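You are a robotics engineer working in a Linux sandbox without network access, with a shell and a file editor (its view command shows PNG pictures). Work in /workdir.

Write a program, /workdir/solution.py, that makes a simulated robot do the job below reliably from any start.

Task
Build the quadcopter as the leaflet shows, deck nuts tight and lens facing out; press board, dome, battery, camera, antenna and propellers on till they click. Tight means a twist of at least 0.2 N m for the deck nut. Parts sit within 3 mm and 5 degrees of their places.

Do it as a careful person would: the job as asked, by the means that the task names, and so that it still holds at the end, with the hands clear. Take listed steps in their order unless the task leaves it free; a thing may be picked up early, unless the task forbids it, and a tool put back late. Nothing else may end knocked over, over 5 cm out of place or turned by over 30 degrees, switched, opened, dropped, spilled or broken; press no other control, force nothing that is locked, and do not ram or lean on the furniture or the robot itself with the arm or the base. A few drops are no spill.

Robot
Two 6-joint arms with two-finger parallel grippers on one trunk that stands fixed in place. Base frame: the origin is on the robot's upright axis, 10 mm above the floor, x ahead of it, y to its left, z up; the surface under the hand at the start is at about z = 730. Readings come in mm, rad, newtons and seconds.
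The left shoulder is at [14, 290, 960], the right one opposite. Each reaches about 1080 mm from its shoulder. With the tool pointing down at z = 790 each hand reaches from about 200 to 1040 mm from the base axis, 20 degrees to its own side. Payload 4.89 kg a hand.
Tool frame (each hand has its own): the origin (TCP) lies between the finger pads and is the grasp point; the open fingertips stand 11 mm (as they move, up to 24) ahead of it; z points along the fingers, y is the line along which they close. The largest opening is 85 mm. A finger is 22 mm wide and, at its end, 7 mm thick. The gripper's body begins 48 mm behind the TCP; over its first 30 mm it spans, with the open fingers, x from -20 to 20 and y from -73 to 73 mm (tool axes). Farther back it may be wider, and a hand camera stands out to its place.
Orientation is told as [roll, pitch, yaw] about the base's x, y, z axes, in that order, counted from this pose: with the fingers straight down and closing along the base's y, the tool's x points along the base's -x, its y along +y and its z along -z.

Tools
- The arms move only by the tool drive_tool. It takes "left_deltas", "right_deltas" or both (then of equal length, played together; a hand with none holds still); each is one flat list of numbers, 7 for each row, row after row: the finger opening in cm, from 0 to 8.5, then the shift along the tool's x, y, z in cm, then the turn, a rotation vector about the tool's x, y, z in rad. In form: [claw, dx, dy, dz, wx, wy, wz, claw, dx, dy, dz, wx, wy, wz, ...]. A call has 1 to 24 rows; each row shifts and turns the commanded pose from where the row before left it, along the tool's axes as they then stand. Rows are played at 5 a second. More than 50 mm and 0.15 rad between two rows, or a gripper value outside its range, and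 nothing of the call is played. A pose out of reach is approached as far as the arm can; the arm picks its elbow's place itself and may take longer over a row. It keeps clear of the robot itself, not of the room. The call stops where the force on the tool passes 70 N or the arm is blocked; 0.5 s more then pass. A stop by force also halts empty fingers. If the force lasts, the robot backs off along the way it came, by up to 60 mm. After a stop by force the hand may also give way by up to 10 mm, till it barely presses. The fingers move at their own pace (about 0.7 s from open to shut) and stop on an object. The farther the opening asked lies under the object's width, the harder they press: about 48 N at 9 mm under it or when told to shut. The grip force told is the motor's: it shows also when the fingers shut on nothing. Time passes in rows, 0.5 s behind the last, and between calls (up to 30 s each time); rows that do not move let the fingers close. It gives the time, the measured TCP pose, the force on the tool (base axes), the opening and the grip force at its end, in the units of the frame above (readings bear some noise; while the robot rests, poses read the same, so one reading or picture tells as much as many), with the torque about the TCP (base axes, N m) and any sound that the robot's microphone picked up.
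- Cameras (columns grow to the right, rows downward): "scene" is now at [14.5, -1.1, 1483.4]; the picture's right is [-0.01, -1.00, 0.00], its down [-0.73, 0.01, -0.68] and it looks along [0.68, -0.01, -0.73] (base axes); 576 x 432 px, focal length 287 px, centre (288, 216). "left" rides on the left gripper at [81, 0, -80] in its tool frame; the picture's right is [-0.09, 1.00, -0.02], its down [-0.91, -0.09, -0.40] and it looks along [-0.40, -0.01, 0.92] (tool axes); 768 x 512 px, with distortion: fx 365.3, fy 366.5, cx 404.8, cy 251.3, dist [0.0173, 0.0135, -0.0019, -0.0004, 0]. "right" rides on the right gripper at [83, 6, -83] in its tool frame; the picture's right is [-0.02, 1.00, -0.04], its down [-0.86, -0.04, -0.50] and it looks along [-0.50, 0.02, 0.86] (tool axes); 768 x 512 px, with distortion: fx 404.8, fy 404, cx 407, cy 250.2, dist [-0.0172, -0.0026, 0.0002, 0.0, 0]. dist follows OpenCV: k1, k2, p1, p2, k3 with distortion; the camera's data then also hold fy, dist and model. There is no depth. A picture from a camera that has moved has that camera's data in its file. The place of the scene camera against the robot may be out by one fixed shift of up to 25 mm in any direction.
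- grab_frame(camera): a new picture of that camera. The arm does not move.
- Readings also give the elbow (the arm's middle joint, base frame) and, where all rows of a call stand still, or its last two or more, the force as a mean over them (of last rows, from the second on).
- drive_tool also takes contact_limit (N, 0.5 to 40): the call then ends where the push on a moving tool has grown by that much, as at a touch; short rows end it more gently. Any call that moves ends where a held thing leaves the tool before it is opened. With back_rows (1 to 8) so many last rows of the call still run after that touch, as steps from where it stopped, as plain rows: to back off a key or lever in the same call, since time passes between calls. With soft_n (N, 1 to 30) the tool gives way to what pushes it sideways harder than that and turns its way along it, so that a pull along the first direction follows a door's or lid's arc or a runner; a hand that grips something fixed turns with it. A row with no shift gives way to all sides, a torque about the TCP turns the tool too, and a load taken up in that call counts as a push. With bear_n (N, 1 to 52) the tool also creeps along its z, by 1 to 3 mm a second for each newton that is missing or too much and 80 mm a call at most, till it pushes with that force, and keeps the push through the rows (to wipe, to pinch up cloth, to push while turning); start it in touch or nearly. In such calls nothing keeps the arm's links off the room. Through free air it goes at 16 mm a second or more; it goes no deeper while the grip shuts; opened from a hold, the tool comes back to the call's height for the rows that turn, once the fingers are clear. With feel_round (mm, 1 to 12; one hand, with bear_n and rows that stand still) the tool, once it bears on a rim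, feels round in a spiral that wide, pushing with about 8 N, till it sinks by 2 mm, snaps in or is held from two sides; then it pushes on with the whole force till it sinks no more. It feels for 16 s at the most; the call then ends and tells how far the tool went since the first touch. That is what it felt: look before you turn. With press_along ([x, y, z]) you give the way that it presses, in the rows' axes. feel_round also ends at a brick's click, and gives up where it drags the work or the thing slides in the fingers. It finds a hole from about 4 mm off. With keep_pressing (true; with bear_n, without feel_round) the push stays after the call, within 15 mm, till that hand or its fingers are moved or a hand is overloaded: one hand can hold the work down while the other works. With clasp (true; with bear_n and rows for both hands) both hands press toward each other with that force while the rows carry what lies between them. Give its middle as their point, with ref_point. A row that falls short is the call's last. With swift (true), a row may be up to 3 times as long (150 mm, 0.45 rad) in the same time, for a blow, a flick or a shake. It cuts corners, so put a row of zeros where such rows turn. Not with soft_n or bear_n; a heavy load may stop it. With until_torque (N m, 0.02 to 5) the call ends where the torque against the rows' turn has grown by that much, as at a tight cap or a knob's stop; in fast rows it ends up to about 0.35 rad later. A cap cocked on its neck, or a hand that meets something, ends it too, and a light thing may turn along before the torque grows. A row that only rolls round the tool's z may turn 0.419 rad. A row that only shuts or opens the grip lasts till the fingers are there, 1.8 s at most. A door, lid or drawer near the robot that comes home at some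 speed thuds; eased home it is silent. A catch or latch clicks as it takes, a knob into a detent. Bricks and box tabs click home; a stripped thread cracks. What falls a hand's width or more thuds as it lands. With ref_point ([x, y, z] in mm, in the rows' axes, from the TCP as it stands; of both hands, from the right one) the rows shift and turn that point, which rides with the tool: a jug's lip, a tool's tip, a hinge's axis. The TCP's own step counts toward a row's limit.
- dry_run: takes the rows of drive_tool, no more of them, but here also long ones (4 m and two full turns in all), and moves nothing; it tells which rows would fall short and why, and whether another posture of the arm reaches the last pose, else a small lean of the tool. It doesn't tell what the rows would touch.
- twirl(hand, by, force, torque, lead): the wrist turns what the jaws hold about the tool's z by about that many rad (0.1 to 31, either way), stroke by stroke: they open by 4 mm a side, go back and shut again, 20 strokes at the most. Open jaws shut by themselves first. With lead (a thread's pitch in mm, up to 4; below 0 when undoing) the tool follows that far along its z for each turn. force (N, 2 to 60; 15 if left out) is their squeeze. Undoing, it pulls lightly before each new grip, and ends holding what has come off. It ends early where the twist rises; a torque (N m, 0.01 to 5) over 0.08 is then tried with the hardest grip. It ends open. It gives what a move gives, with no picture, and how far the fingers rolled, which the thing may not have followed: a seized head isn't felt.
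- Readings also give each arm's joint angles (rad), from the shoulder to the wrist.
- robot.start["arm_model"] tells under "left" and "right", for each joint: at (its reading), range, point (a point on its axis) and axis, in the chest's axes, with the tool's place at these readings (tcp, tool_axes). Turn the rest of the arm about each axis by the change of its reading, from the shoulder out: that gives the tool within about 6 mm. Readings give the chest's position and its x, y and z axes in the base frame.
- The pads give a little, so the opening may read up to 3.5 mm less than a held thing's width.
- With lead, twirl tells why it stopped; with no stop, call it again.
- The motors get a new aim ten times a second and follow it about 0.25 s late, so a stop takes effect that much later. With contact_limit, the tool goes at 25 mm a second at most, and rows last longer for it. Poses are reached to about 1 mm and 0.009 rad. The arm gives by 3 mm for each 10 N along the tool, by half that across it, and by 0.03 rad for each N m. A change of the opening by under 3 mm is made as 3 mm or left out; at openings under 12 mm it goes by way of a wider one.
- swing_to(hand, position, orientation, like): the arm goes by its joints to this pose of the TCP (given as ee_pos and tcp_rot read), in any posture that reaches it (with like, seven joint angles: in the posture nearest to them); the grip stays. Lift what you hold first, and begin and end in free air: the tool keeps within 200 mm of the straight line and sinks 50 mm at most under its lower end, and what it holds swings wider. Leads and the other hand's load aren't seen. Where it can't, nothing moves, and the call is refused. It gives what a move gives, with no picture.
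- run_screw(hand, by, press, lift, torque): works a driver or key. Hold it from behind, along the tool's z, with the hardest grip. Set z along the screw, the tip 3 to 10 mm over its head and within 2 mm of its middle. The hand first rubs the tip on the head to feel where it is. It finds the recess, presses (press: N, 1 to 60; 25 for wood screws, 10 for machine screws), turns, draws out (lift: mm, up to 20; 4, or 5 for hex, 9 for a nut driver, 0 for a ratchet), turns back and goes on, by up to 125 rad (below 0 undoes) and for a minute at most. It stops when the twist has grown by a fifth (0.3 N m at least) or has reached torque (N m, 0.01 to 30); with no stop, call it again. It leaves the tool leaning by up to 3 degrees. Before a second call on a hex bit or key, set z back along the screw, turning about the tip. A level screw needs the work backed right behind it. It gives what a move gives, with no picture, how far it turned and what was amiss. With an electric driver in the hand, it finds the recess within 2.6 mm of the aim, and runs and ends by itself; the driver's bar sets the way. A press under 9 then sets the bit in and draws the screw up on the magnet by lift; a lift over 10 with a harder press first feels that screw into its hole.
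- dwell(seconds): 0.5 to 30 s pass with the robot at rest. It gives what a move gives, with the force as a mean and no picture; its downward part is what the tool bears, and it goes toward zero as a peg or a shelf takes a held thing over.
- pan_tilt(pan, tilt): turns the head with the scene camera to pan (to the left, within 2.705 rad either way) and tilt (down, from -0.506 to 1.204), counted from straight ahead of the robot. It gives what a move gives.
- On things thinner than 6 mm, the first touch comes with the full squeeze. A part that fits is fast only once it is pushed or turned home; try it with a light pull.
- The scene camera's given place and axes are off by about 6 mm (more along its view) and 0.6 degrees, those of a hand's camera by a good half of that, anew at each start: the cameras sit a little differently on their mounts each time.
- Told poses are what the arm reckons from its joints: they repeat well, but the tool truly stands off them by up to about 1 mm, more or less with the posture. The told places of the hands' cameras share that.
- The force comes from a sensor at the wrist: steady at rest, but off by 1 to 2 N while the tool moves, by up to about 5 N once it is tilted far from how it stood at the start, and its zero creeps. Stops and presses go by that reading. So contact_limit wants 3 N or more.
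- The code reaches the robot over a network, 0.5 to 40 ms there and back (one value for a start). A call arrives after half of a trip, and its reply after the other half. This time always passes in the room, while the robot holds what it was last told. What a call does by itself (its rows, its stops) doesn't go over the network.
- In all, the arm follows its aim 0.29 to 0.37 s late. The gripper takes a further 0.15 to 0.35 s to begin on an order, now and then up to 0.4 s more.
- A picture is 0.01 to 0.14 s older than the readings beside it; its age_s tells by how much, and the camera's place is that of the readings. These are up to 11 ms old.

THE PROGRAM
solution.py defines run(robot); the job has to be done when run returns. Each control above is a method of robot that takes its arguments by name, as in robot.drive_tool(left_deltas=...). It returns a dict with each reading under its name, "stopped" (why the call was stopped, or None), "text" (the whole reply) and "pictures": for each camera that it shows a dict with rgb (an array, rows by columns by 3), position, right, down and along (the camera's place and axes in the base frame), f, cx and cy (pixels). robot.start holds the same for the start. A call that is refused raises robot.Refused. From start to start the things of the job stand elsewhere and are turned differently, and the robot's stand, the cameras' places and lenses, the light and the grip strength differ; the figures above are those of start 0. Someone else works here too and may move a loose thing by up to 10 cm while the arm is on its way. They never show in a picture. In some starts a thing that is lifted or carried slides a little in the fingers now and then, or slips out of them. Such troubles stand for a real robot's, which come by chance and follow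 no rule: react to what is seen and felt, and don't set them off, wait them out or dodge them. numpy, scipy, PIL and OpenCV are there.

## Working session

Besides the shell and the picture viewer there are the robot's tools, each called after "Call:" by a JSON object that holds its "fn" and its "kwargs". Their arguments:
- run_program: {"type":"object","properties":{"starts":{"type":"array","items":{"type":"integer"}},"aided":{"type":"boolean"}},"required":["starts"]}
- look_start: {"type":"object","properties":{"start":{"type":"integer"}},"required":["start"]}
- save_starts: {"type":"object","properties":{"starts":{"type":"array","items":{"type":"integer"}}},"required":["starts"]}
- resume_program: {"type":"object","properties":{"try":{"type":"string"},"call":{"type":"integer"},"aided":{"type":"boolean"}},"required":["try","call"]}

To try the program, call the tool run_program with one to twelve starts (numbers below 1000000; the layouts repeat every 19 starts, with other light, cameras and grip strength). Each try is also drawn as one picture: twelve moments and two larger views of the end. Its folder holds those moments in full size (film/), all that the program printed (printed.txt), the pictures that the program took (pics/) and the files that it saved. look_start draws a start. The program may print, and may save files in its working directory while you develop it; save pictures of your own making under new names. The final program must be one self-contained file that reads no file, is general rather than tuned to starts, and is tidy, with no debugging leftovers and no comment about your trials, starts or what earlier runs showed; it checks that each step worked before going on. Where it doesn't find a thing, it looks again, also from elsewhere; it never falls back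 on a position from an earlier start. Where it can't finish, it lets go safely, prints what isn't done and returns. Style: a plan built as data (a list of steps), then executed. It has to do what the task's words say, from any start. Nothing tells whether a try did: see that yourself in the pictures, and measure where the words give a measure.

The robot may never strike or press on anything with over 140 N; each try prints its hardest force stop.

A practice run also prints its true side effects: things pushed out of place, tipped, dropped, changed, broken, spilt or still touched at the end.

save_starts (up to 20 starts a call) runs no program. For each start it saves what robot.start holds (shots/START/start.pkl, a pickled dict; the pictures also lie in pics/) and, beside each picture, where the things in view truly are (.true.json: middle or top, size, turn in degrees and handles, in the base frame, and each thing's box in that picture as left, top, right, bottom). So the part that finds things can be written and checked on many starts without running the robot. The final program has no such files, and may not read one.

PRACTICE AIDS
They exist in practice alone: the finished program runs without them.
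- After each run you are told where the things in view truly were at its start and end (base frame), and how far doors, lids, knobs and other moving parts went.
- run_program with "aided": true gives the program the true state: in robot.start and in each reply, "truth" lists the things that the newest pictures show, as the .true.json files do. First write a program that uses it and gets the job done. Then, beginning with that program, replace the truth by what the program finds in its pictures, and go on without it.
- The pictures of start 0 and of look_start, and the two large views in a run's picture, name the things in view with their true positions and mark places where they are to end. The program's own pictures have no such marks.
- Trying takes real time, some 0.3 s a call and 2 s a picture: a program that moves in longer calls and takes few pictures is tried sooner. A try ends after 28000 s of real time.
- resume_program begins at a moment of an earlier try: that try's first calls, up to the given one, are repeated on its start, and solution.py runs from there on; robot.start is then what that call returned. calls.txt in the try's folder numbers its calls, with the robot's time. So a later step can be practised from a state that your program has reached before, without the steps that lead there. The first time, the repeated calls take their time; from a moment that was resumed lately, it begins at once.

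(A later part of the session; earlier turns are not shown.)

```bash
cd /workdir; ls runs/050_start114 | grep -v "^v0\|^state\|^map"; cat dev/ms; for s in 114 124 115 116 117 118; do echo "== $s snaps $(grep -c snap runs/050_start$s/log.txt) thuds $(grep -c thud runs/050_start$s/log.txt)"; dev/ms 050_start$s | cut -c1-200; done; dev/ev 050_start114 700 1000 'PRESS|INSPECT' | cut -c1-140 | tail -22
```

```text
calls.txt
film
film.png
log.txt
pics
printed.txt
solution.py
#!/bin/bash
# motor offsets (mm) at each measuring
for d in /workdir/runs/$1*; do echo "== $(basename $d) $(tail -1 $d/log.txt | cut -c1-300)"; grep -E "\] measured .* arm|\] STROKE|SETBACK" $d/log.txt | tr -d '[]' | awk '/measured/{if($1!=p)printf "\n%s:",$1; p=$1; printf " %.1f", $6+79.5*$10/57.3; next} /STROKE/{printf " (%s: %s %s %s)",$1,$3,$4,$5; next} {printf "\n%s",$0}'; echo; done
== 114 snaps 14 thuds 0
== 050_start114 [942] END

100 SETBACK the frame has slipped out of the fingers
261 SETBACK the deck nut is not where it was (373: 7 -0.72 0) (488: 7 -0.23 0)
515: -0.3 -1.7 -3.9 -3.9
544: -0.1 0.8 -0.2 0.2 (576: 0 2.41 0.43) (623: 0 0.46 0.41)
641: -0.6 1.7 0.7 1.2
== 124 snaps 17 thuds 0
== 050_start124 [985] END
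 (370: 7 -0.49 0) (481: 7 -0.47 0)
508: 0.5 2.8 1.4 3.1
536: 0.4 -1.0 0.5 0.0 (573: 0 2.01 0.39) (618: 0 0.38 0.4)
636: 0.6 -0.8 0.9 0.6
646 SETBACK the board has slipped out of the fingers
== 115 snaps 18 thuds 0
== 050_start115 [907] END
 (303: 5 1.47 0) (395: 5 1.8 0)
414: -0.6 -1.1 -0.3 0.2
430: -0.5 0.4 -0.3 0.2 (461: 0 1.87 0.41) (508: 0 0.54 0.43)
526: -1.0 0.7 0.1 1.1
530 SETBACK the board is not where it was
== 116 snaps 17 thuds 0
== 050_start116 [919] END
 (361: 6 0.56 0) (458: 6 0.2 0)
478: 0.8 3.8 1.2 2.3
506: 0.6 -0.8 -0.4 1.4
522: 0.7 -0.8 -0.2 0.9 (554: 0 1.9 0.43) (601: 0 1.1 0.4)
619: -0.1 -0.3 0.6 1.9
785 SETBACK the battery has slipped out of the fingers
== 117 snaps 18 thuds 0
== 050_start117 [823] END
 (282: 7 0.14 0) (386: 7 -0.02 0)
407: 3.6 -0.4 2.1 -1.4
435: 0.7 -0.5 0.5 -0.2 (467: 0 2.79 0.37) (518: 0 1.09 0.44)
537: 0.3 0.2 1.2 0.5
== 118 snaps 17 thuds 0
== 050_start118 [830] END
 (307: 6 -1.24 0) (414: 6 -1.31 0)
442: -0.4 3.6 -0.1 1.4
464: -0.3 -0.9 -0.2 0.3 (500: 0 2.23 0.41) (550: 0 0.64 0.41)
569: -1.1 -1.0 -0.4 0.8
[769] INSPECT camera 1.13 [-0.05 0.07 0.88 0 -0.04 0.19]
[782] PRESS 12 -0.4 [ 1.2 -0.1 12]
[783] PRESS 22 -0.2 [ 0.8 -1.5 22]
[784] PRESS 32 -0.3 [-1.4 0.1 32 ]
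[785] PRESS 42 -1.6 [-1.8 -1.6 40] snap
[795] INSPECT camera 0.935 [ 0.02 -0.05 0.95 0.04 0.04 0 ]
[795] pick battery right 0.16 [ 740 -335 729 0 0 108] grip [ 0 0 26 0 0 -90 ]
[823] INSPECT battery 1.03 [ 0.02 0.04 1.99 -0.02 0 -0.31]
[833] PRESS 12 -0.4 [-1.7 2.2 12]
[834] PRESS 22 -1.2 [-2.5 0.7 23] snap
[844] INSPECT battery 1.01 [ 0.04 0.03 0.23 -0.03 0 -0.42]
[844] pick yellow propeller right 0.44 [ 742 -406 729 0 0 163] grip [ 0 0 24 0 0 180 ]
[868] INSPECT yellow propeller 1.02 [-0.03 0.01 -0.18 -0.01 0 0.17]
[868] pick red propeller right 0.19 [ 837 -305 729 0 0 87] grip [ 0 0 24 0 0 0 ]
[880] SLID 0.82 [-0.09 0.05 -0.04 0.01 -0.5 7.77]
[892] SLID 0.7 [ 0.03 -0.01 0 0 0 0 ]
[893] PRESS 12 -0.6 [ 1.2 1.4 12 ] snap
[897] INSPECT red propeller 0.957 [-0.02 0.15 1.07 0.01 0.01 -0.64]
[897] pick yellow propeller right 0.23 [ 680 -250 729 0 0 -25 ] grip [ 0 0 24 0 0 0 ]
[917] INSPECT yellow propeller 1.05 [-0.24 0.04 0.82 -0.01 0.02 -0.2 ]
[917] pick red propeller right 0.28 [ 512 -283 729 0 0 90] grip [ 0 0 24 0 0 180 ]
[939] INSPECT red propeller 0.925 [-0.17 -0.1 0.36 0 0.03 -0.05]
```

View /workdir/runs/050_start114/film.png

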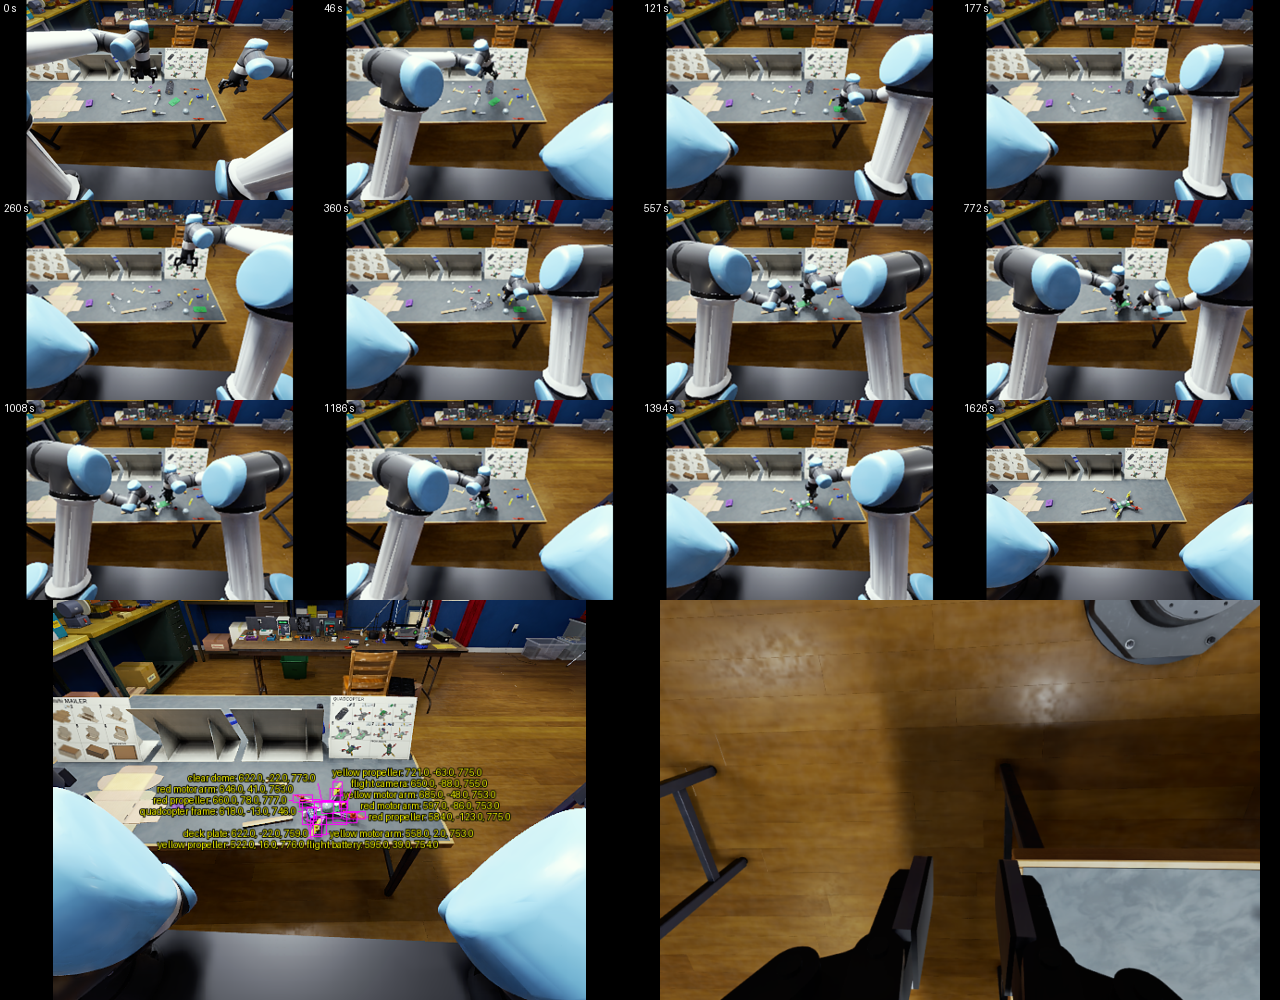

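Call:
{"fn": "run_program", "kwargs": {"starts": [119,120,121,122,123,125,126,127,128,129,130,131]}}

```text
start 119: the program ran to its end; ended at 1837 s after 901 calls; force stops 0; side effects: none; picture: runs/051_start119/film.png
truly, at the start (base frame, mm): quadcopter frame middle [556.0, 79.0, 749.0], turned -101.0 degrees; red motor arm middle [594.0, 429.0, 750.0], turned 114.0 degrees; yellow motor arm middle [414.0, 182.0, 750.0], turned -88.0 degrees; red motor arm middle [568.0, 178.0, 750.0], turned -140.0 degrees; yellow motor arm middle [453.0, 292.0, 750.0], turned -23.0 degrees; deck plate middle [729.0, 247.0, 741.0], turned 159.0 degrees; deck nut middle [580.0, 509.0, 741.0], turned 94.0 degrees; deck nut middle [573.0, -223.0, 741.0], turned 18.0 degrees; flight board middle [732.0, -134.0, 739.0], turned 50.0 degrees; clear dome middle [476.0, -306.0, 750.0], turned 12.0 degrees; flight battery middle [744.0, 120.0, 744.0], turned 152.0 degrees; flight camera middle [575.0, 240.0, 744.0], turned -11.0 degrees; stub antenna middle [420.0, -73.0, 741.0], turned 96.0 degrees; red propeller middle [556.0, 10.0, 742.0], turned 163.0 degrees; yellow propeller middle [431.0, 13.0, 742.0], turned 117.0 degrees; red propeller middle [503.0, -73.0, 742.0], turned -158.0 degrees
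truly, at the end (base frame, mm): quadcopter frame middle [649.0, 49.0, 749.0], turned -155.0 degrees; red motor arm middle [623.0, -4.0, 756.0], turned -110.0 degrees; yellow motor arm middle [706.0, 36.0, 756.0], turned -19.0 degrees; red motor arm middle [666.0, 119.0, 756.0], turned 72.0 degrees; yellow motor arm middle [584.0, 80.0, 756.0], turned 160.0 degrees; deck plate middle [644.0, 57.0, 761.0], turned 26.0 degrees; deck nut middle [629.0, 91.0, 766.0], turned -51.0 degrees; deck nut middle [660.0, 25.0, 766.0], turned 162.0 degrees; clear dome middle [644.0, 57.0, 775.0], turned -17.0 degrees; flight battery middle [672.0, 0.0, 757.0], turned 25.0 degrees; flight camera middle [615.0, 119.0, 758.0], turned -154.0 degrees; stub antenna middle [683.0, -22.0, 763.0], turned 86.0 degrees; red propeller middle [677.0, 155.0, 777.0], turned -108.0 degrees; yellow propeller middle [741.0, 24.0, 777.0], turned -19.0 degrees; red propeller middle [611.0, -39.0, 777.0], turned 71.0 degrees; yellow propeller middle [549.0, 93.0, 777.0], turned -19.0 degrees
Setback: the deck plate has slipped out of the fingers

start 120: the program ran to its end; ended at 1873 s after 889 calls; force stops 0; side effects: none; picture: runs/051_start120/film.png
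truly, at the start (base frame, mm): quadcopter frame middle [578.0, 62.0, 753.0], turned 85.0 degrees; red motor arm middle [421.0, 163.0, 754.0], turned -61.0 degrees; yellow motor arm middle [496.0, 324.0, 759.0], turned 5.0 degrees; red motor arm middle [615.0, 521.0, 754.0], turned -61.0 degrees; yellow motor arm middle [385.0, 326.0, 754.0], turned 75.0 degrees; deck plate middle [759.0, 220.0, 744.0], turned -83.0 degrees; deck nut middle [817.0, -103.0, 744.0], turned 145.0 degrees; deck nut middle [503.0, -220.0, 744.0], turned -109.0 degrees; flight board middle [740.0, 336.0, 742.0], turned -66.0 degrees; clear dome middle [601.0, -288.0, 753.0], turned -86.0 degrees; flight battery middle [729.0, 52.0, 747.0], turned -94.0 degrees; flight camera middle [718.0, -26.0, 748.0], turned -117.0 degrees; stub antenna middle [486.0, 480.0, 744.0], turned 106.0 degrees; red propeller middle [615.0, -156.0, 745.0], turned -52.0 degrees; yellow propeller middle [582.0, -56.0, 745.0], turned 115.0 degrees; red propeller middle [518.0, -168.0, 745.0], turned 12.0 degrees
truly, at the end (base frame, mm): quadcopter frame middle [601.0, 43.0, 753.0], turned -9.0 degrees; red motor arm middle [653.0, 71.0, 759.0], turned 35.0 degrees; yellow motor arm middle [561.0, 87.0, 759.0], turned 125.0 degrees; red motor arm middle [545.0, -6.0, 759.0], turned -144.0 degrees; yellow motor arm middle [638.0, -22.0, 759.0], turned -54.0 degrees; deck plate middle [599.0, 32.0, 765.0], turned 171.0 degrees; deck nut middle [605.0, 69.0, 769.0], turned -22.0 degrees; deck nut middle [593.0, -4.0, 769.0], turned 170.0 degrees; flight board middle [599.0, 32.0, 772.0], turned -9.0 degrees; clear dome middle [599.0, 32.0, 779.0], turned -76.0 degrees; flight battery middle [610.0, 97.0,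 761.0], turned -9.0 degrees; flight camera middle [588.0, -36.0, 761.0], turned -10.0 degrees; stub antenna middle [614.0, 122.0, 767.0], turned -69.0 degrees; red propeller middle [684.0, 93.0, 781.0], turned 36.0 degrees; yellow propeller middle [661.0, -53.0, 781.0], turned 126.0 degrees; red propeller middle [514.0, -29.0, 781.0], turned -144.0 degrees
Setback: the yellow propeller is not where it was

start 121: the simulator could not run this start; take another

start 122: the simulator could not run this start; take another

start 123: the program ran to its end; ended at 1790 s after 900 calls; force stops 0; side effects: none; picture: runs/051_start123/film.png
truly, at the start (base frame, mm): quadcopter frame middle [640.0, 156.0, 750.0], turned -86.0 degrees; red motor arm middle [461.0, 234.0, 751.0], turned -65.0 degrees; yellow motor arm middle [553.0, 381.0, 757.0], turned 20.0 degrees; red motor arm middle [651.0, 287.0, 751.0], turned -179.0 degrees; yellow motor arm middle [576.0, 567.0, 751.0], turned -58.0 degrees; deck plate middle [735.0, 420.0, 742.0], turned 179.0 degrees; deck nut middle [572.0, 428.0, 741.0], turned -8.0 degrees; deck nut middle [795.0, -220.0, 741.0], turned 69.0 degrees; flight board middle [798.0, 191.0, 740.0], turned -33.0 degrees; clear dome middle [789.0, -89.0, 751.0], turned 144.0 degrees; flight battery middle [527.0, -93.0, 745.0], turned 26.0 degrees; flight camera middle [590.0, -120.0, 745.0], turned 66.0 degrees; stub antenna middle [623.0, 246.0, 741.0], turned -19.0 degrees; red propeller middle [750.0, -9.0, 743.0], turned -60.0 degrees; yellow propeller middle [711.0, -260.0, 743.0], turned -37.0 degrees; red propeller middle [484.0, 105.0, 743.0], turned 29.0 degrees
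truly, at the end (base frame, mm): quadcopter frame middle [626.0, 50.0, 750.0], turned -29.0 degrees; red motor arm middle [685.0, 59.0, 757.0], turned 16.0 degrees; yellow motor arm middle [603.0, 106.0, 757.0], turned 105.0 degrees; red motor arm middle [556.0, 23.0, 757.0], turned -164.0 degrees; yellow motor arm middle [638.0, -23.0, 757.0], turned -74.0 degrees; deck plate middle [620.0, 41.0, 763.0], turned 151.0 degrees; deck nut middle [639.0, 74.0, 767.0], turned 18.0 degrees; flight board middle [620.0, 41.0, 770.0], turned -29.0 degrees; clear dome middle [620.0, 41.0, 777.0], turned -155.0 degrees; flight battery middle [653.0, 99.0, 758.0], turned 151.0 degrees; flight camera middle [586.0, -20.0, 759.0], turned -28.0 degrees; stub antenna middle [665.0, 121.0, 765.0], turned -90.0 degrees; red propeller middle [722.0, 70.0, 779.0], turned 16.0 degrees; yellow propeller middle [592.0, 143.0, 779.0], turned 106.0 degrees; red propeller middle [519.0, 13.0, 779.0], turned -165.0 degrees; yellow propeller middle [649.0, -60.0, 779.0], turned 105.0 degrees

start 125: the program ran to its end; ended at 1737 s after 847 calls; force stops 0; side effects: none; picture: runs/051_start125/film.png
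truly, at the start (base frame, mm): quadcopter frame middle [776.0, -96.0, 747.0], turned -11.0 degrees; red motor arm middle [643.0, 186.0, 748.0], turned 161.0 degrees; yellow motor arm middle [819.0, 265.0, 748.0], turned 43.0 degrees; red motor arm middle [699.0, 305.0, 748.0], turned 71.0 degrees; yellow motor arm middle [633.0, -106.0, 748.0], turned 98.0 degrees; deck plate middle [789.0, -243.0, 739.0], turned 85.0 degrees; deck nut middle [546.0, -65.0, 738.0], turned 171.0 degrees; deck nut middle [453.0, -524.0, 738.0], turned 15.0 degrees; flight board middle [553.0, -197.0, 737.0], turned 77.0 degrees; clear dome middle [629.0, -227.0, 748.0], turned -70.0 degrees; flight battery middle [823.0, 166.0, 741.0], turned 81.0 degrees; flight camera middle [654.0, -540.0, 742.0], turned -91.0 degrees; stub antenna middle [605.0, -478.0, 738.0], turned 13.0 degrees; red propeller middle [474.0, -66.0, 739.0], turned 54.0 degrees; yellow propeller middle [644.0, -382.0, 739.0], turned -39.0 degrees; red propeller middle [560.0, -318.0, 739.0], turned 72.0 degrees
truly, at the end (base frame, mm): quadcopter frame middle [628.0, -89.0, 747.0], turned -5.0 degrees; red motor arm middle [576.0, -144.0, 754.0], turned -138.0 degrees; yellow motor arm middle [670.0, -152.0, 754.0], turned -50.0 degrees; red motor arm middle [678.0, -56.0, 754.0], turned 40.0 degrees; yellow motor arm middle [583.0, -48.0, 754.0], turned 130.0 degrees; deck plate middle [627.0, -100.0, 760.0], turned 175.0 degrees; deck nut middle [630.0, -62.0, 764.0], turned -166.0 degrees; deck nut middle [624.0, -137.0, 764.0], turned -157.0 degrees; flight board middle [627.0, -100.0, 766.0], turned -5.0 degrees; clear dome middle [627.0, -100.0, 774.0], turned -48.0 degrees; flight battery middle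 [632.0, -33.0, 755.0], turned 175.0 degrees; flight camera middle [621.0, -170.0, 756.0], turned -6.0 degrees; stub antenna middle [634.0, -8.0, 761.0], turned -65.0 degrees; red propeller middle [547.0, -170.0, 776.0], turned -139.0 degrees; yellow propeller middle [558.0, -19.0, 776.0], turned 130.0 degrees; red propeller middle [708.0, -31.0, 776.0], turned -140.0 degrees

start 126: the simulator could not run this start; take another

start 127: the simulator could not run this start; take another

start 128: the program ran to its end; ended at 2496 s after 1158 calls; force stops 0; side effects: none; picture: runs/051_start128/film.png
truly, at the start (base frame, mm): quadcopter frame middle [639.0, 107.0, 760.0], turned -92.0 degrees; red motor arm middle [718.0, 548.0, 761.0], turned -71.0 degrees; yellow motor arm middle [617.0, 297.0, 761.0], turned 4.0 degrees; red motor arm middle [699.0, 426.0, 761.0], turned 15.0 degrees; yellow motor arm middle [679.0, 226.0, 761.0], turned -40.0 degrees; deck plate middle [483.0, 261.0, 759.0], turned 139.0 degrees; deck nut middle [835.0, 199.0, 751.0], turned 52.0 degrees; deck nut middle [768.0, 22.0, 751.0], turned 101.0 degrees; flight board middle [788.0, 90.0, 749.0], turned -41.0 degrees; clear dome middle [600.0, -97.0, 761.0], turned 133.0 degrees; flight battery middle [847.0, 15.0, 754.0], turned -94.0 degrees; flight camera middle [810.0, -105.0, 755.0], turned 108.0 degrees; stub antenna middle [721.0, -141.0, 751.0], turned -1.0 degrees; red propeller middle [748.0, -288.0, 752.0], turned 26.0 degrees; yellow propeller middle [524.0, 74.0, 752.0], turned 135.0 degrees; red propeller middle [826.0, -206.0, 752.0], turned 35.0 degrees
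truly, at the end (base frame, mm): quadcopter frame middle [630.0, 62.0, 760.0], turned -1.0 degrees; red motor arm middle [581.0, 3.0, 767.0], turned -135.0 degrees; yellow motor arm middle [678.0, 2.0, 767.0], turned -46.0 degrees; red motor arm middle [679.0, 100.0, 767.0], turned 45.0 degrees; yellow motor arm middle [582.0, 101.0, 767.0], turned 134.0 degrees; deck plate middle [630.0, 51.0, 773.0], turned 179.0 degrees; deck nut middle [629.0, 13.0, 777.0], turned -77.0 degrees; clear dome middle [630.0, 51.0, 787.0], turned 104.0 degrees; flight battery middle [630.0, 120.0, 768.0], turned -1.0 degrees; flight camera middle [629.0, -20.0, 769.0], turned -1.0 degrees; red propeller middle [553.0, -25.0, 790.0], turned -135.0 degrees; yellow propeller middle [706.0, -26.0, 790.0], turned 135.0 degrees; red propeller middle [707.0, 128.0, 790.0], turned 45.0 degrees; yellow propeller middle [554.0, 129.0, 790.0], turned -46.0 degrees; printed board case middle [568.0, 678.0, 782.0], turned -11.0 degrees; arm rest bar middle [530.0, 336.0, 750.0], turned -90.0 degrees
Setback: the deck plate is not well between the fingers
Setback: the deck plate does not go on to its seat
Setback: the deck plate has slipped out of the fingers
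Setback: the deck plate is not where it was
Setback: the deck nut has slipped out of the fingers

start 129: the program ran to its end; ended at 6450 s after 2597 calls; force stops 0; side effects: none; picture: runs/051_start129/film.png
truly, at the start (base frame, mm): quadcopter frame middle [651.0, -75.0, 753.0], turned 96.0 degrees; red motor arm middle [609.0, 73.0, 754.0], turned 41.0 degrees; yellow motor arm middle [477.0, 3.0, 754.0], turned 139.0 degrees; red motor arm middle [749.0, -1.0, 754.0], turned -37.0 degrees; yellow motor arm middle [502.0, 170.0, 754.0], turned -95.0 degrees; deck plate middle [796.0, 140.0, 755.0], turned -178.0 degrees; deck nut middle [587.0, -415.0, 744.0], turned 5.0 degrees; flight board middle [757.0, 326.0, 742.0], turned 162.0 degrees; clear dome middle [558.0, -157.0, 754.0], turned 50.0 degrees; flight battery middle [466.0, -321.0, 747.0], turned 14.0 degrees; flight camera middle [592.0, -274.0, 748.0], turned -179.0 degrees; stub antenna middle [473.0, -159.0, 744.0], turned -15.0 degrees; red propeller middle [689.0, -500.0, 745.0], turned -79.0 degrees; yellow propeller middle [695.0, -198.0, 745.0], turned 167.0 degrees; red propeller middle [747.0, -311.0, 745.0], turned -122.0 degrees; yellow propeller middle [472.0, -108.0, 745.0], turned 174.0 degrees
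truly, at the end (base frame, mm): quadcopter frame middle [647.0, -40.0, 753.0], turned 162.0 degrees; red motor arm middle [712.0, 3.0, 760.0], turned 28.0 degrees; yellow motor arm middle [619.0, 32.0, 760.0], turned 118.0 degrees; red motor arm middle [589.0, -61.0, 760.0], turned -153.0 degrees; yellow motor arm middle [683.0, -92.0, 760.0], turned -63.0 degrees; deck plate middle [651.0, -30.0, 766.0], turned -18.0 degrees; deck nut middle [639.0, -67.0, 770.0], turned 117.0 degrees; deck nut middle [663.0, 7.0, 770.0], turned 141.0 degrees; clear dome middle [651.0, -29.0, 780.0], turned 15.0 degrees; flight battery middle [630.0, -95.0, 761.0], turned -18.0 degrees; flight camera middle [673.0, 39.0, 762.0], turned 162.0 degrees; stub antenna middle [622.0, -120.0, 768.0], turned -19.0 degrees; red propeller middle [553.0, -79.0, 783.0], turned -153.0 degrees; yellow propeller middle [600.0, 67.0, 783.0], turned -63.0 degrees; red propeller middle [748.0, 21.0, 783.0], turned -152.0 degrees; yellow propeller middle [701.0, -127.0, 783.0], turned -63.0 degrees
Setback: the yellow arm has shifted in the fingers
Setback: a pose is out of reach
Setback: something is in the way of the antenna
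Setback: the yellow propeller has slipped out of the fingers
Setback: there is no way to bring the yellow propeller to its seat
Setback: the frame has slipped out of the fingers
Setback: the frame has slipped out of the fingers
Setback: there is no way to bring the yellow propeller to its seat
Setback: there is no way to bring the yellow propeller to its seat
Setback: there is no way to bring the yellow propeller to its seat
Setback: the yellow propeller is not well between the fingers

start 130: the program ran to its end; ended at 1949 s after 957 calls; force stops 0; side effects: none; picture: runs/051_start130/film.png
truly, at the start (base frame, mm): quadcopter frame middle [480.0, -20.0, 747.0], turned 163.0 degrees; red motor arm middle [610.0, -85.0, 748.0], turned 2.0 degrees; yellow motor arm middle [560.0, 339.0, 748.0], turned -9.0 degrees; red motor arm middle [479.0, 147.0, 748.0], turned 96.0 degrees; yellow motor arm middle [726.0, 191.0, 748.0], turned -16.0 degrees; deck plate middle [739.0, -251.0, 739.0], turned 38.0 degrees; deck nut middle [476.0, -395.0, 739.0], turned -23.0 degrees; deck nut middle [770.0, 276.0, 739.0], turned 161.0 degrees; flight board middle [610.0, 249.0, 737.0], turned 178.0 degrees; clear dome middle [407.0, -252.0, 748.0], turned 125.0 degrees; flight battery middle [553.0, -440.0, 742.0], turned 5.0 degrees; flight camera middle [501.0, -442.0, 742.0], turned -173.0 degrees; stub antenna middle [674.0, -447.0, 739.0], turned 84.0 degrees; red propeller middle [611.0, -270.0, 740.0], turned 135.0 degrees; yellow propeller middle [525.0, -189.0, 740.0], turned -36.0 degrees; red propeller middle [625.0, -445.0, 740.0], turned -116.0 degrees
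truly, at the end (base frame, mm): quadcopter frame middle [535.0, -62.0, 747.0], turned 160.0 degrees; red motor arm middle [480.0, -81.0, 754.0], turned -154.0 degrees; yellow motor arm middle [566.0, -111.0, 754.0], turned -65.0 degrees; red motor arm middle [596.0, -25.0, 754.0], turned 26.0 degrees; yellow motor arm middle [510.0, 6.0, 754.0], turned 115.0 degrees; deck plate middle [538.0, -52.0, 759.0], turned 160.0 degrees; deck nut middle [550.0, -18.0, 763.0], turned 150.0 degrees; deck nut middle [526.0, -86.0, 764.0], turned -142.0 degrees; flight board middle [538.0, -52.0, 766.0], turned 161.0 degrees; clear dome middle [538.0, -52.0, 773.0], turned 175.0 degrees; flight battery middle [517.0, -113.0, 755.0], turned -20.0 degrees; flight camera middle [561.0, 11.0, 756.0], turned 161.0 degrees; stub antenna middle [509.0, -135.0, 761.0], turned 105.0 degrees; red propeller middle [447.0, -97.0, 775.0], turned 26.0 degrees; yellow propeller middle [581.0, -145.0, 775.0], turned -65.0 degrees; red propeller middle [630.0, -9.0, 775.0], turned -154.0 degrees
Setback: the deck nut has slipped out of the fingers

start 131: the simulator could not run this start; take another
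```

```bash
cd /workdir; df -h /workdir /tmp | cat; du -sh runs; free -g | head -2; ls runs | grep ^051; for s in 121 122 126 127 131; do [ -d runs/051_start$s ] && (ls runs/051_start$s | wc -l; tail -2 runs/051_start$s/log.txt | cut -c1-200); done; dev/ev 051_start129 0 2700 'SETBACK|=====|site|END|CRASH' | cut -c1-130 | grep -v "===== [2-9] l\|===== 1[0-2] "
```

```text
Filesystem      Size  Used Avail Use% Mounted on
/dev/vda        252G   16G   66G  20% /
/dev/vda        252G   16G   66G  20% /
15G	runs
               total        used        free      shared  buff/cache   available
Mem:               3           0           3           0           0           3
051_start119
051_start120
051_start121
051_start122
051_start123
051_start125
051_start126
051_start127
051_start128
051_start129
051_start130
051_start131
27
[46] . r 80.8 [611.8 7.6 879.2] F [-0.2 -0.2 0.4] Tz -0.01 w 85.2 0.0
[47] calibrated right [ 4.73 0.67 -1.64 0.15 -0.1 -0.02] [ 596.45 -15.54 746.92 0.01 -0. -158.74] 0.954 0.45
27
[46] . r 78.2 [577.9 47.7 881.6] F [ 0. -0.1 0.1] Tz -0.02 w 85.0 0.0
[47] calibrated right [-1.09 1.64 -0.02 0.02 0.26 -0.12] [566.84 31.18 742.42 -0. 0. 179.33] 0.96 0.42
27
[44] . r 77.0 [ 548.8 -246.4 872.8] F [1.2 0.9 0.5] Tz 0.02 w 85.2 0.1
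[46] . r 79.5 [ 577.4 -205.2 876.5] F [0.3 0.5 0. ] Tz 0.0 w 85.2 0.1
27
[46] . r 80.3 [468.9 39.4 873.7] F [-1.1 0.4 -0.3] Tz 0.0 w 85.2 0.0
[47] calibrated right [-0.14 -4.21 3.4 -0.33 -0.18 0.35] [464.99 10. 730.32 -0. -0. -93.39] 0.938 0.41
27
[46] . r 74.5 [560.1 81. 880.8] F [-0.3 -0.4 -0.2] Tz -0.01 w 85.0 0.1
[47] calibrated right [ 2.47 -5.73 6.55 -0.6 -0.19 -0.04] [ 545.31 60.21 746.78 -0. -0. -141.29] 0.944 0.39
[0] ===== 0 find the parts cpu 0.67
[47] ===== 1 set out the frame cpu 43
[47] site 3.39 11 [660 -30 735 0 0 66] frame [661 -74 735 0 0 6.13]
[47] pick red arm right 0.13 [718 22 738 -2.87 -8.59 -36] grip [11 0 24 0 0 0 ]
[57] put [650 256 738 0 -8.9 0 ] 8.9 8.9
[62] pick red arm left 0.35 [581 47 738 3.18 -8.52 40 ] grip [11 0 24 0 0 0 ]
[75] put [628 362 738 0 -8.9 0 ] 8.9 9.26
[80] pick frame left 0.06 [661 -74 735 0 0 6.13] grip [-7.99 0 19 0 0 0 ]
[90] put [660 -30 735 0 0 66] 0.0 0.34
[131] HUNT deck nut [723 119 753] [(0.32, 0.07, 91
[141] HUNT deck nut [712 148 748] [(1.59, 0.33, 58
[151] HUNT deck nut [700 371 746] [(0.3, 0.08, 116
[161] HUNT deck nut [569 132 745] [(0.56, 0.12, 64
[171] HUNT deck nut [719 121 774 ] [(1.29, 0.27, 81
[181] HUNT deck nut [709 87 745 ] [(0.28, 0.06, 152
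[181] pick yellow arm left 0.39 [505 207 738 -7.39 -6.75 -95 ] grip [11 0 24 0 0 0 ]
[193] SLID 0.1 [ 0.79 0.12 0 0 0 0 ]
[193] SETBACK the yellow arm has shifted in the fingers
[193] ===== 2 recover cpu 198
[216] HUNT yellow arm [ 561 -224 747] [(6.39, 0.94, 89
[216] HUNT deck nut [ 516 -228 752] [(1.09, 0.24, 152
[226] HUNT deck nut [714 100 764] [(1.1, 0.22, 75
[263] HUNT deck nut [719 161 748] [(0.26, 0.05, 95
[273] HUNT deck nut [711 148 749] [(1.51, 0.32, 58
[283] HUNT deck nut [698 377 747] [(0.45, 0.1, 69
[295] HUNT deck nut [ 508 -223 744] [(0.37, 0.09, 70
[305] HUNT deck nut [691 31 743] [(-1.32, -0.45, 160
[305] pick yellow arm right 0.34 [504 -20 738 10 -4.06 138] grip [11 0 24 0 0 0 ]
[325] pick red arm left 0.79 [649 256 738 0.01 -8.9 0.08] grip [11 0 24 0 0 0 ]
[345] pick yellow arm right 1.3 [ 597 -243 745 18 122 121] grip [ 80 13 29 -52 56 74 ]
[355] SETBACK a pose is out of reach
[355] ===== 4 recover cpu 317
[375] HUNT yellow arm [ 502 -236 747] [(6.69, 0.98, 91
[375] HUNT deck nut [ 462 -232 753] [(1.55, 0.61, 105
[385] HUNT deck nut [551 -81 744] [(1.25, 0.31, 10
[420] HUNT deck nut [720 166 746] [(0.44, 0.09, 85
[430] HUNT deck nut [702 148 766] [(1.14, 0.24, 58
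[440] HUNT deck nut [700 371 747] [(0.22, 0.06, 114
[450] HUNT deck nut [757 107 758] [(1.15, 0.25, 106
[461] HUNT deck nut [545 -77 743] [(2.31, 0.49, 171
[471] HUNT deck nut [624 10 746] [(1.21, 0.25, 84
[471] pick yellow arm right 0.76 [ 538 -254 745 17 120 122] grip [ 80 9.82 34 -31 -30 -89]
[481] put [ 465 -440 738 3.49 -8.44 44] 8.9 40
[486] pick yellow arm right 0.45 [ 468 -441 738 3.48 -8.44 44] grip [11 0 24 0 0 0 ]
[507] pick red arm left 0.54 [628 362 738 0 -8.9 -0.03] grip [11 0 24 0 0 0 ]
[529] pick deck plate left 0.05 [797 138 747 -11 7.51 92] grip [ -0.67 -2.02 27 6.04 4.35 -108 ]
[539] put [690 256 735 0 0 45 ] 0.0 0.11
[554] HUNT deck nut [800 117 742] [(5.84, 1.3, 3
[554] pick deck plate left 0.4 [690 256 735 0 0 45] grip [ 0 0 20 0 0 0 ]
[573] ===== 7 run a deck nut down cpu 478
[573] pick deck nut left 0.24 [800 118 735 0 0 -70] grip [ 0 0 27 0 0 60 ]
[677] ===== 8 run a deck nut down cpu 488
[677] pick deck nut right 0.59 [ 587 -414 735 0 0 2.37] grip [ 0 0 27 0 0 -30 ]
[784] ===== 9 set the arms straight cpu 500
[914] ===== 13 press the board on cpu 526
[914] pick board left 0.72 [756 327 735 0 0 72] grip [ 0 0 24 0 0 0 ]
[944] ===== 14 press the dome on cpu 529
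[944] pick dome left 0.36 [ 557 -157 735 0 0 -9.34] grip [ 0 0 24 0 0 -30 ]
[958] SLID 1.41 [ 0.02 -1.02 -0.9 0.01 0.33 0.43]
[968] ===== 15 press the antenna on cpu 533
[968] pick antenna left 0.85 [ 456 -154 744 13 93 -12] grip [ -20 0 31 84 0 -158]
[979] put [ 476 -164 735 0 0 -135 ] 0.0 56
[981] SETBACK something is in the way of the antenna
[981] ===== 15 recover cpu 543
[1039] ===== 15 press the antenna on cpu 555
[1039] pick antenna left 0.09 [ 481 -162 735 0 0 -150] grip [ 0 0 40 0 0 90 ]
[1080] ===== 16 press the camera on cpu 561
[1080] pick camera right 0.12 [ 592 -279 735 0 0 91] grip [ 0 0 30 0 0 0 ]
[1095] SLID 0.65 [-0.1 0.01 0 0 0 0 ]
[1102] SLID 0.55 [ 0.87 -0.01 -0.56 0 -1.27 0.17]
[1128] ===== 17 press the battery on cpu 567
[1128] pick battery left 0.12 [ 466 -321 735 0 0 14] grip [ 0 0 26 0 0 -90 ]
[1175] ===== 18 press the yellow propeller on cpu 574
[1175] pick yellow propeller right 0.15 [ 695 -197 735 0 0 167] grip [ 0 0 24 0 0 180 ]
[1200] ===== 19 press the red propeller on cpu 578
[1200] pick red propeller right 0.3 [ 689 -500 735 0 0 101] grip [ 0 0 24 0 0 180 ]
[1224] ===== 20 press the yellow propeller on cpu 583
[1224] pick yellow propeller right 0.17 [ 472 -107 735 0 0 -6.45] grip [ 0 0 24 0 0 0 ]
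[1235] SETBACK the yellow propeller has slipped out of the fingers
[1235] ===== 20 recover cpu 584
[1249] HUNT yellow propeller [481 -61 744] [(5.32, 0.97, 88
[1249] ===== 20 press the yellow propeller on cpu 593
[1249] pick yellow propeller right 5.64 [486 -67 743 -83 -30 27] grip [ -5.54 -18 8.09 86 -27 -27 ]
[1259] put [ 485 -160 750 -32 23 0 ] 40 51
[1273] HUNT yellow propeller [ 482 -149 744] [(5.6, 1.02, 88
[1273] pick yellow propeller right 5.65 [ 480 -157 744 7.46 119 122] grip [ -10 19 7.99 38 -103 -103]
[1283] SLID 0.983 [-0.73 0.18 2.16 0.01 0.45 0.14]
[1283] put [ 572 -217 751 3.46 44 85] 40 50
[1297] HUNT yellow propeller [ 619 -202 744] [(5.7, 1.05, 93
[1297] pick yellow propeller right 5.69 [ 626 -198 744 -53 -91 85] grip [ -8.33 -19 7.99 -34 -106 106]
[1307] put [ 545 -219 750 -42 -26 128] 40 49
[1321] HUNT yellow propeller [ 540 -229 744] [(5.7, 1.04, 92
[1321] site 0.18 0.18 [655 -25 735 0 0 57] frame [655 -25 735 0 0 57]
[1321] pick yellow propeller right 5.68 [ 546 -223 744 86 -36 -32] grip [ 9.95 19 7.99 -85 31 -31]
[1331] put [ 651 -242 752 30 -25 0 ] 40 49
[1345] HUNT yellow propeller [ 650 -287 744] [(5.83, 1.05, 88
[1345] pick yellow propeller right 5.63 [ 649 -295 744 -88 -0.56 -4.07] grip [ -8.15 -20 7.99 86 -27 -27]
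[1355] put [ 581 -222 750 -32 22 0 ] 40 51
[1369] HUNT yellow propeller [ 578 -212 744] [(5.56, 1.01, 88
[1369] pick yellow propeller right 5.64 [ 577 -220 744 7.62 123 128] grip [ -8.34 19 7.99 34 -106 -106]
[1380] put [ 575 -296 749 7.23 43 85] 40 49
[1394] HUNT yellow propeller [ 589 -297 744] [(5.76, 1.03, 87
[1394] site 0.66 0.66 [656 -24 735 0 0 57] frame [656 -24 735 0 0 57]
[1394] pick yellow propeller right 5.67 [ 581 -299 743 -71 58 -58 ] grip [ 8.21 -20 7.99 86 27 27]
[1404] put [ 512 -320 749 -32 -23 0 ] 40 51
[1418] HUNT yellow propeller [ 516 -277 744] [(5.72, 1.04, 92
[1418] pick yellow propeller right 5.64 [ 517 -269 744 91 -5.09 -9.35] grip [ 8.18 20 7.99 -86 27 -27]
[1428] put [ 557 -201 750 43 7.56 85] 40 51
[1442] HUNT yellow propeller [ 603 -200 744] [(5.64, 1.03, 93
[1442] pick yellow propeller right 5.66 [ 611 -199 744 71 -69 -62] grip [ -8.16 20 7.99 33 -107 -107]
[1452] put [ 523 -217 749 -11 49 128] 40 50
[1466] HUNT yellow propeller [ 555 -189 744] [(5.61, 1.03, 93
[1466] site 0.32 0.32 [656 -25 735 0 0 57 ] frame [656 -25 735 0 0 57 ]
[1466] SETBACK there is no way to bring the yellow propeller to its seat
[1466] ===== 20 recover cpu 812
[1505] ===== 20 press the yellow propeller on cpu 819
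[1505] pick yellow propeller left 5.63 [ 561 -185 743 -47 -96 91] grip [ 7.22 -18 7.89 -38 103 -103]
[1515] put [ 507 -250 751 -3.49 -44 85] 40 50
[1530] HUNT yellow propeller [ 495 -249 743] [(5.48, 1.01, 92
[1530] pick yellow propeller right 5.67 [ 502 -247 744 79 -56 -58] grip [ 8.26 20 7.99 -86 27 -27]
[1540] put [ 582 -245 750 32 -23 0 ] 40 49
[1554] HUNT yellow propeller [ 584 -294 744] [(5.84, 1.06, 89
[1554] pick yellow propeller right 5.63 [ 585 -302 744 4.67 -121 -124] grip [ -8.44 19 7.99 34 -106 -106]
[1564] put [ 565 -221 750 -11 49 128] 40 53
[1579] HUNT yellow propeller [ 596 -189 744] [(5.51, 1.03, 92
[1579] site 17 269 [680 -40 735 0 0 57] frame [655 -25 735 0 0 57]
[1579] pick frame right 0.02 [655 -25 735 0 0 57] grip [-7.99 0 19 0 0 0 ]
[1588] SETBACK the frame has slipped out of the fingers
[1588] ===== 20 recover cpu 909
[1602] REFIND 1.32 [-2.62 25 0 0 0 -0.17]
[1602] ===== 20 press the yellow propeller on cpu 930
[1602] pick yellow propeller right 5.69 [ 602 -185 744 -44 -96 94] grip [ -8.28 -20 7.99 -34 -107 107 ]
[1612] put [ 535 -237 750 -42 -26 128] 40 49
[1627] HUNT yellow propeller [ 505 -270 744] [(5.78, 1.06, 88
[1627] pick yellow propeller right 5.65 [ 501 -277 744 27 107 109] grip [ -10 19 7.99 38 -103 -103 ]
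[1637] put [ 584 -239 751 3.27 44 85] 40 50
[1651] HUNT yellow propeller [ 628 -233 744 ] [(5.53, 1.01, 93
[1651] pick yellow propeller right 5.68 [ 636 -231 744 77 -59 -52] grip [ 10 19 7.99 -85 32 -32]
[1661] put [ 551 -238 752 30 -26 0 ] 40 49
[1676] HUNT yellow propeller [ 556 -251 744] [(5.52, 0.99, 91
[1676] site 15 217 [620 -80 735 0 0 72] frame [657 -27 735 0 0 57]
[1676] pick frame right 0.02 [657 -27 735 0 0 57] grip [-7.99 0 19 0 0 0 ]
[1685] SETBACK the frame has slipped out of the fingers
[1685] ===== 20 recover cpu 1012
[1699] ===== 20 press the yellow propeller on cpu 1016
[1699] pick yellow propeller right 5.65 [ 557 -243 745 87 -6.39 -2.99] grip [ 9.95 19 7.99 -85 31 -31]
[1709] put [ 575 -328 752 30 -25 0 ] 40 50
[1723] HUNT yellow propeller [ 570 -375 744] [(5.81, 1.05, 88
[1723] pick yellow propeller right 5.64 [ 567 -382 744 20 111 114] grip [ -10 19 7.99 38 -103 -103]
[1733] put [ 580 -299 751 3.19 44 85] 40 50
[1747] HUNT yellow propeller [ 625 -287 744] [(5.58, 1.03, 93
[1747] pick yellow propeller right 5.67 [ 632 -284 744 80 -53 -47] grip [ 10 19 7.99 -85 31 -31]
[1757] put [ 547 -294 752 30 -26 0 ] 40 49
[1771] HUNT yellow propeller [ 550 -341 744] [(5.82, 1.06, 89
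[1771] site 0.33 0.33 [619 -81 735 0 0 72] frame [619 -81 735 0 0 72]
[1771] pick yellow propeller right 5.65 [ 552 -348 744 -88 -9.06 12] grip [ 8.36 -19 7.99 86 27 27]
[1781] put [ 527 -268 749 -32 -23 0 ] 40 49
[1795] HUNT yellow propeller [ 512 -223 744] [(5.72, 1.04, 90
[1795] pick yellow propeller right 5.68 [ 508 -216 744 88 22 26] grip [ -5.42 18 7.99 -86 -27 27]
[1805] SLID 0.88 [ 0.94 0.45 -1.05 0.03 0.49 1.92]
[1805] put [ 580 -275 749 43 -7.75 -85] 40 48
[1819] HUNT yellow propeller [ 538 -289 744] [(5.67, 1.04, 88
[1819] pick yellow propeller right 5.66 [ 532 -294 744 -80 39 -37 ] grip [ 8.22 -20 7.99 86 27 27 ]
[1829] put [ 636 -300 749 -32 -23 0 ] 40 51
[1843] HUNT yellow propeller [ 629 -257 744] [(5.54, 1.0, 90
[1843] site 3.39 3.39 [619 -81 735 0 0 72] frame [619 -81 735 0 0 72]
[1843] pick yellow propeller right 5.65 [ 626 -250 744 -29 112 -113] grip [ -8.38 -19 7.99 -34 -106 106]
[1853] put [ 631 -337 750 -35 -49 169] 40 50
[1867] HUNT yellow propeller [ 626 -379 744] [(5.78, 1.05, 88
[1867] pick yellow propeller right 5.63 [ 625 -387 744 -87 6.29 -11] grip [ -8.05 -20 7.99 86 -27 -27]
[1877] put [ 577 -304 750 -32 22 0 ] 40 51
[1891] HUNT yellow propeller [ 573 -291 744] [(5.54, 1.0, 88
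[1891] pick yellow propeller right 5.63 [ 572 -299 744 10 122 127] grip [ -8.31 19 7.99 34 -106 -106]
[1901] put [ 555 -374 749 7.28 43 85] 40 50
[1916] HUNT yellow propeller [ 604 -368 743] [(5.74, 1.05, 93
[1916] site 0.33 0.33 [619 -81 735 0 0 72] frame [619 -81 735 0 0 72]
[1916] SETBACK there is no way to bring the yellow propeller to its seat
[1916] ===== 20 recover cpu 1250
[1955] ===== 20 press the yellow propeller on cpu 1259
[1955] pick yellow propeller left 5.64 [ 612 -366 744 78 -58 -59] grip [ -7.01 18 7.9 -86 -31 31]
[1965] put [ 527 -314 751 44 -3.93 -85] 40 50
[1981] HUNT yellow propeller [ 515 -314 744] [(5.61, 1.01, 93
[1981] pick yellow propeller right 5.66 [ 523 -312 744 78 -61 -61] grip [ 8.28 20 7.99 -86 27 -27]
[1991] put [ 591 -299 750 43 7.37 85] 40 50
[2005] HUNT yellow propeller [ 638 -302 744] [(5.77, 1.06, 92
[2005] pick yellow propeller right 5.66 [ 646 -303 744 69 -75 -75] grip [ -10 19 7.99 38 -103 -103]
[2015] put [ 554 -295 751 3.5 44 85] 40 49
[2030] HUNT yellow propeller [ 567 -301 744] [(5.68, 1.02, 87
[2030] site 15 295 [630 -50 735 0 0 72] frame [619 -81 735 0 0 72]
[2030] pick frame right 0.48 [619 -81 735 0 0 72] grip [-7.99 0 19 0 0 0 ]
[2040] put [630 -50 735 0 0 72] 0.0 0.39
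[2045] pick yellow propeller right 5.65 [ 560 -305 744 -78 45 -50] grip [ 9.79 -19 7.99 86 31 31]
[2055] put [ 642 -283 751 -44 3.99 -85] 40 50
[2069] HUNT yellow propeller [ 685 -271 743] [(5.57, 1.04, 92
[2069] pick yellow propeller right 5.66 [ 692 -266 744 -52 -95 94] grip [ -10 -19 7.99 -38 -103 103]
[2079] put [ 601 -270 752 -40 -46 169] 40 49
[2093] HUNT yellow propeller [ 592 -321 744] [(5.67, 1.03, 88
[2093] pick yellow propeller right 5.64 [ 589 -328 743 23 109 112 ] grip [ -10 19 7.99 38 -103 -103]
[2103] put [ 648 -265 751 3.1 44 85] 40 50
[2118] HUNT yellow propeller [ 690 -253 743] [(5.53, 1.02, 92
[2118] site 0.2 0.2 [630 -48 735 0 0 72] frame [630 -48 735 0 0 72]
[2118] pick yellow propeller right 5.65 [ 697 -249 744 82 -47 -41] grip [ 10 19 7.99 -85 31 -31]
[2128] put [ 600 -254 752 44 3.33 85] 40 49
[2142] HUNT yellow propeller [ 609 -250 744] [(5.62, 1.01, 88
[2142] pick yellow propeller right 5.65 [ 602 -248 744 74 56 63] grip [ 10 19 7.99 -85 31 -31]
[2152] SLID 1.03 [ 0.83 0.37 1.9 0.01 -3.16 0.69]
[2152] put [ 526 -228 752 44 3.23 85] 40 50
[2166] HUNT yellow propeller [ 572 -227 744] [(5.65, 1.04, 93
[2166] pick yellow propeller right 5.7 [ 579 -225 744 76 -61 -55] grip [ 10 19 7.99 -85 31 -31]
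[2176] put [ 497 -242 752 30 -26 0 ] 40 49
[2190] HUNT yellow propeller [ 499 -253 744] [(5.41, 0.98, 91
[2190] site 0.2 0.2 [630 -48 735 0 0 72] frame [630 -48 735 0 0 72]
[2190] SETBACK there is no way to bring the yellow propeller to its seat
[2190] ===== 20 recover cpu 1498
[2229] ===== 20 press the yellow propeller on cpu 1505
[2229] pick yellow propeller right 5.94 [ 500 -245 744 91 -4.35 -7.27] grip [ 8.5 19 7.99 -86 28 -28]
[2240] put [ 611 -258 750 43 6.89 85] 40 54
[2254] HUNT yellow propeller [ 657 -257 743] [(5.63, 1.03, 92
[2254] pick yellow propeller right 5.68 [ 665 -256 744 71 -67 -61] grip [ 10 19 7.99 -85 32 -32]
[2264] put [ 579 -254 752 30 -26 0 ] 40 49
[2278] HUNT yellow propeller [ 578 -304 744] [(5.69, 1.04, 88
[2278] pick yellow propeller right 5.63 [ 577 -312 744 9.16 122 127] grip [ -8.4 19 7.99 34 -106 -106]
[2288] put [ 555 -387 750 7.1 43 85] 40 50
[2302] HUNT yellow propeller [ 569 -387 744] [(5.63, 1.01, 87
[2302] site 14 205 [650 -30 735 0 0 72] frame [630 -48 735 0 0 72]
[2302] pick frame right 0.03 [630 -48 735 0 0 72] grip [-7.99 0 19 0 0 0 ]
[2313] put [650 -30 735 0 0 72] 0.0 0.22
[2318] pick yellow propeller right 5.67 [ 561 -387 744 -67 68 -75] grip [ 10 -19 7.99 85 31 31]
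[2328] put [ 589 -275 751 -30 -25 0 ] 40 50
[2342] HUNT yellow propeller [ 579 -224 743] [(5.62, 1.03, 91
[2342] pick yellow propeller right 5.65 [ 576 -217 743 90 14 18] grip [ 10 19 7.99 -85 31 -31]
[2353] SLID 0.972 [ 1.06 -0.07 0 0 0 0 ]
[2353] put [ 595 -300 752 30 -26 0 ] 40 50
[2367] HUNT yellow propeller [ 598 -347 745 ] [(5.85, 1.06, 88
[2367] pick yellow propeller right 5.63 [ 597 -355 744 7.49 123 127 ] grip [ 6.98 17 8.04 37 104 104]
[2377] put [ 580 -271 752 39 47 169] 40 50
[2391] HUNT yellow propeller [ 579 -260 744] [(5.53, 1.01, 88
[2391] site 0.17 0.17 [650 -28 735 0 0 72] frame [650 -28 735 0 0 72]
[2391] pick yellow propeller right 5.64 [ 577 -268 744 19 117 122] grip [ -8.17 20 7.99 33 -107 -107]
[2402] put [ 563 -344 749 7.6 43 85] 40 49
[2416] HUNT yellow propeller [ 606 -346 744] [(5.72, 1.05, 92
[2416] pick yellow propeller right 5.7 [ 614 -347 744 -72 -67 61 ] grip [ -8.29 -20 7.99 -34 -106 106]
[2427] put [ 541 -299 750 -42 -26 128] 40 50
[2441] HUNT yellow propeller [ 511 -334 744] [(5.73, 1.04, 88
[2441] pick yellow propeller right 5.64 [ 507 -341 744 30 108 114] grip [ -8.43 19 7.99 34 -106 -106]
[2451] put [ 581 -293 750 7.02 43 85] 40 50
[2465] HUNT yellow propeller [ 628 -277 744] [(5.58, 1.03, 93
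[2465] site 0.17 0.17 [650 -28 735 0 0 72] frame [650 -28 735 0 0 72]
[2465] SETBACK there is no way to bring the yellow propeller to its seat
[2465] ===== 20 recover cpu 1742
[2504] ===== 20 press the yellow propeller on cpu 1750
[2504] pick yellow propeller left 5.63 [ 635 -272 744 84 -42 -46] grip [ -7.49 18 7.92 -85 -32 32]
[2514] put [ 551 -292 752 44 -2.79 -85] 40 50
[2529] HUNT yellow propeller [ 531 -288 744] [(6.1, 1.1, 136
[2529] pick yellow propeller right 7.07 [ 536 -286 750 -96 -117 56] grip [ -41 -1.16 -12 0 -127 0 ]
[2536] SETBACK the yellow propeller is not well between the fingers
[2536] ===== 20 recover cpu 1775
[2550] HUNT yellow propeller [ 522 -276 744] [(np.float64(5.64), np.float64(1.08), 0
[2550] ===== 20 press the yellow propeller on cpu 1784
[2550] pick yellow propeller right 0.15 [ 522 -276 735 0 0 -153] grip [ 0 0 24 0 0 180 ]
[2572] ===== 21 press the red propeller on cpu 1789
[2572] pick red propeller right 0.14 [ 747 -310 735 0 0 58] grip [ 0 0 24 0 0 0 ]
[2597] END
```

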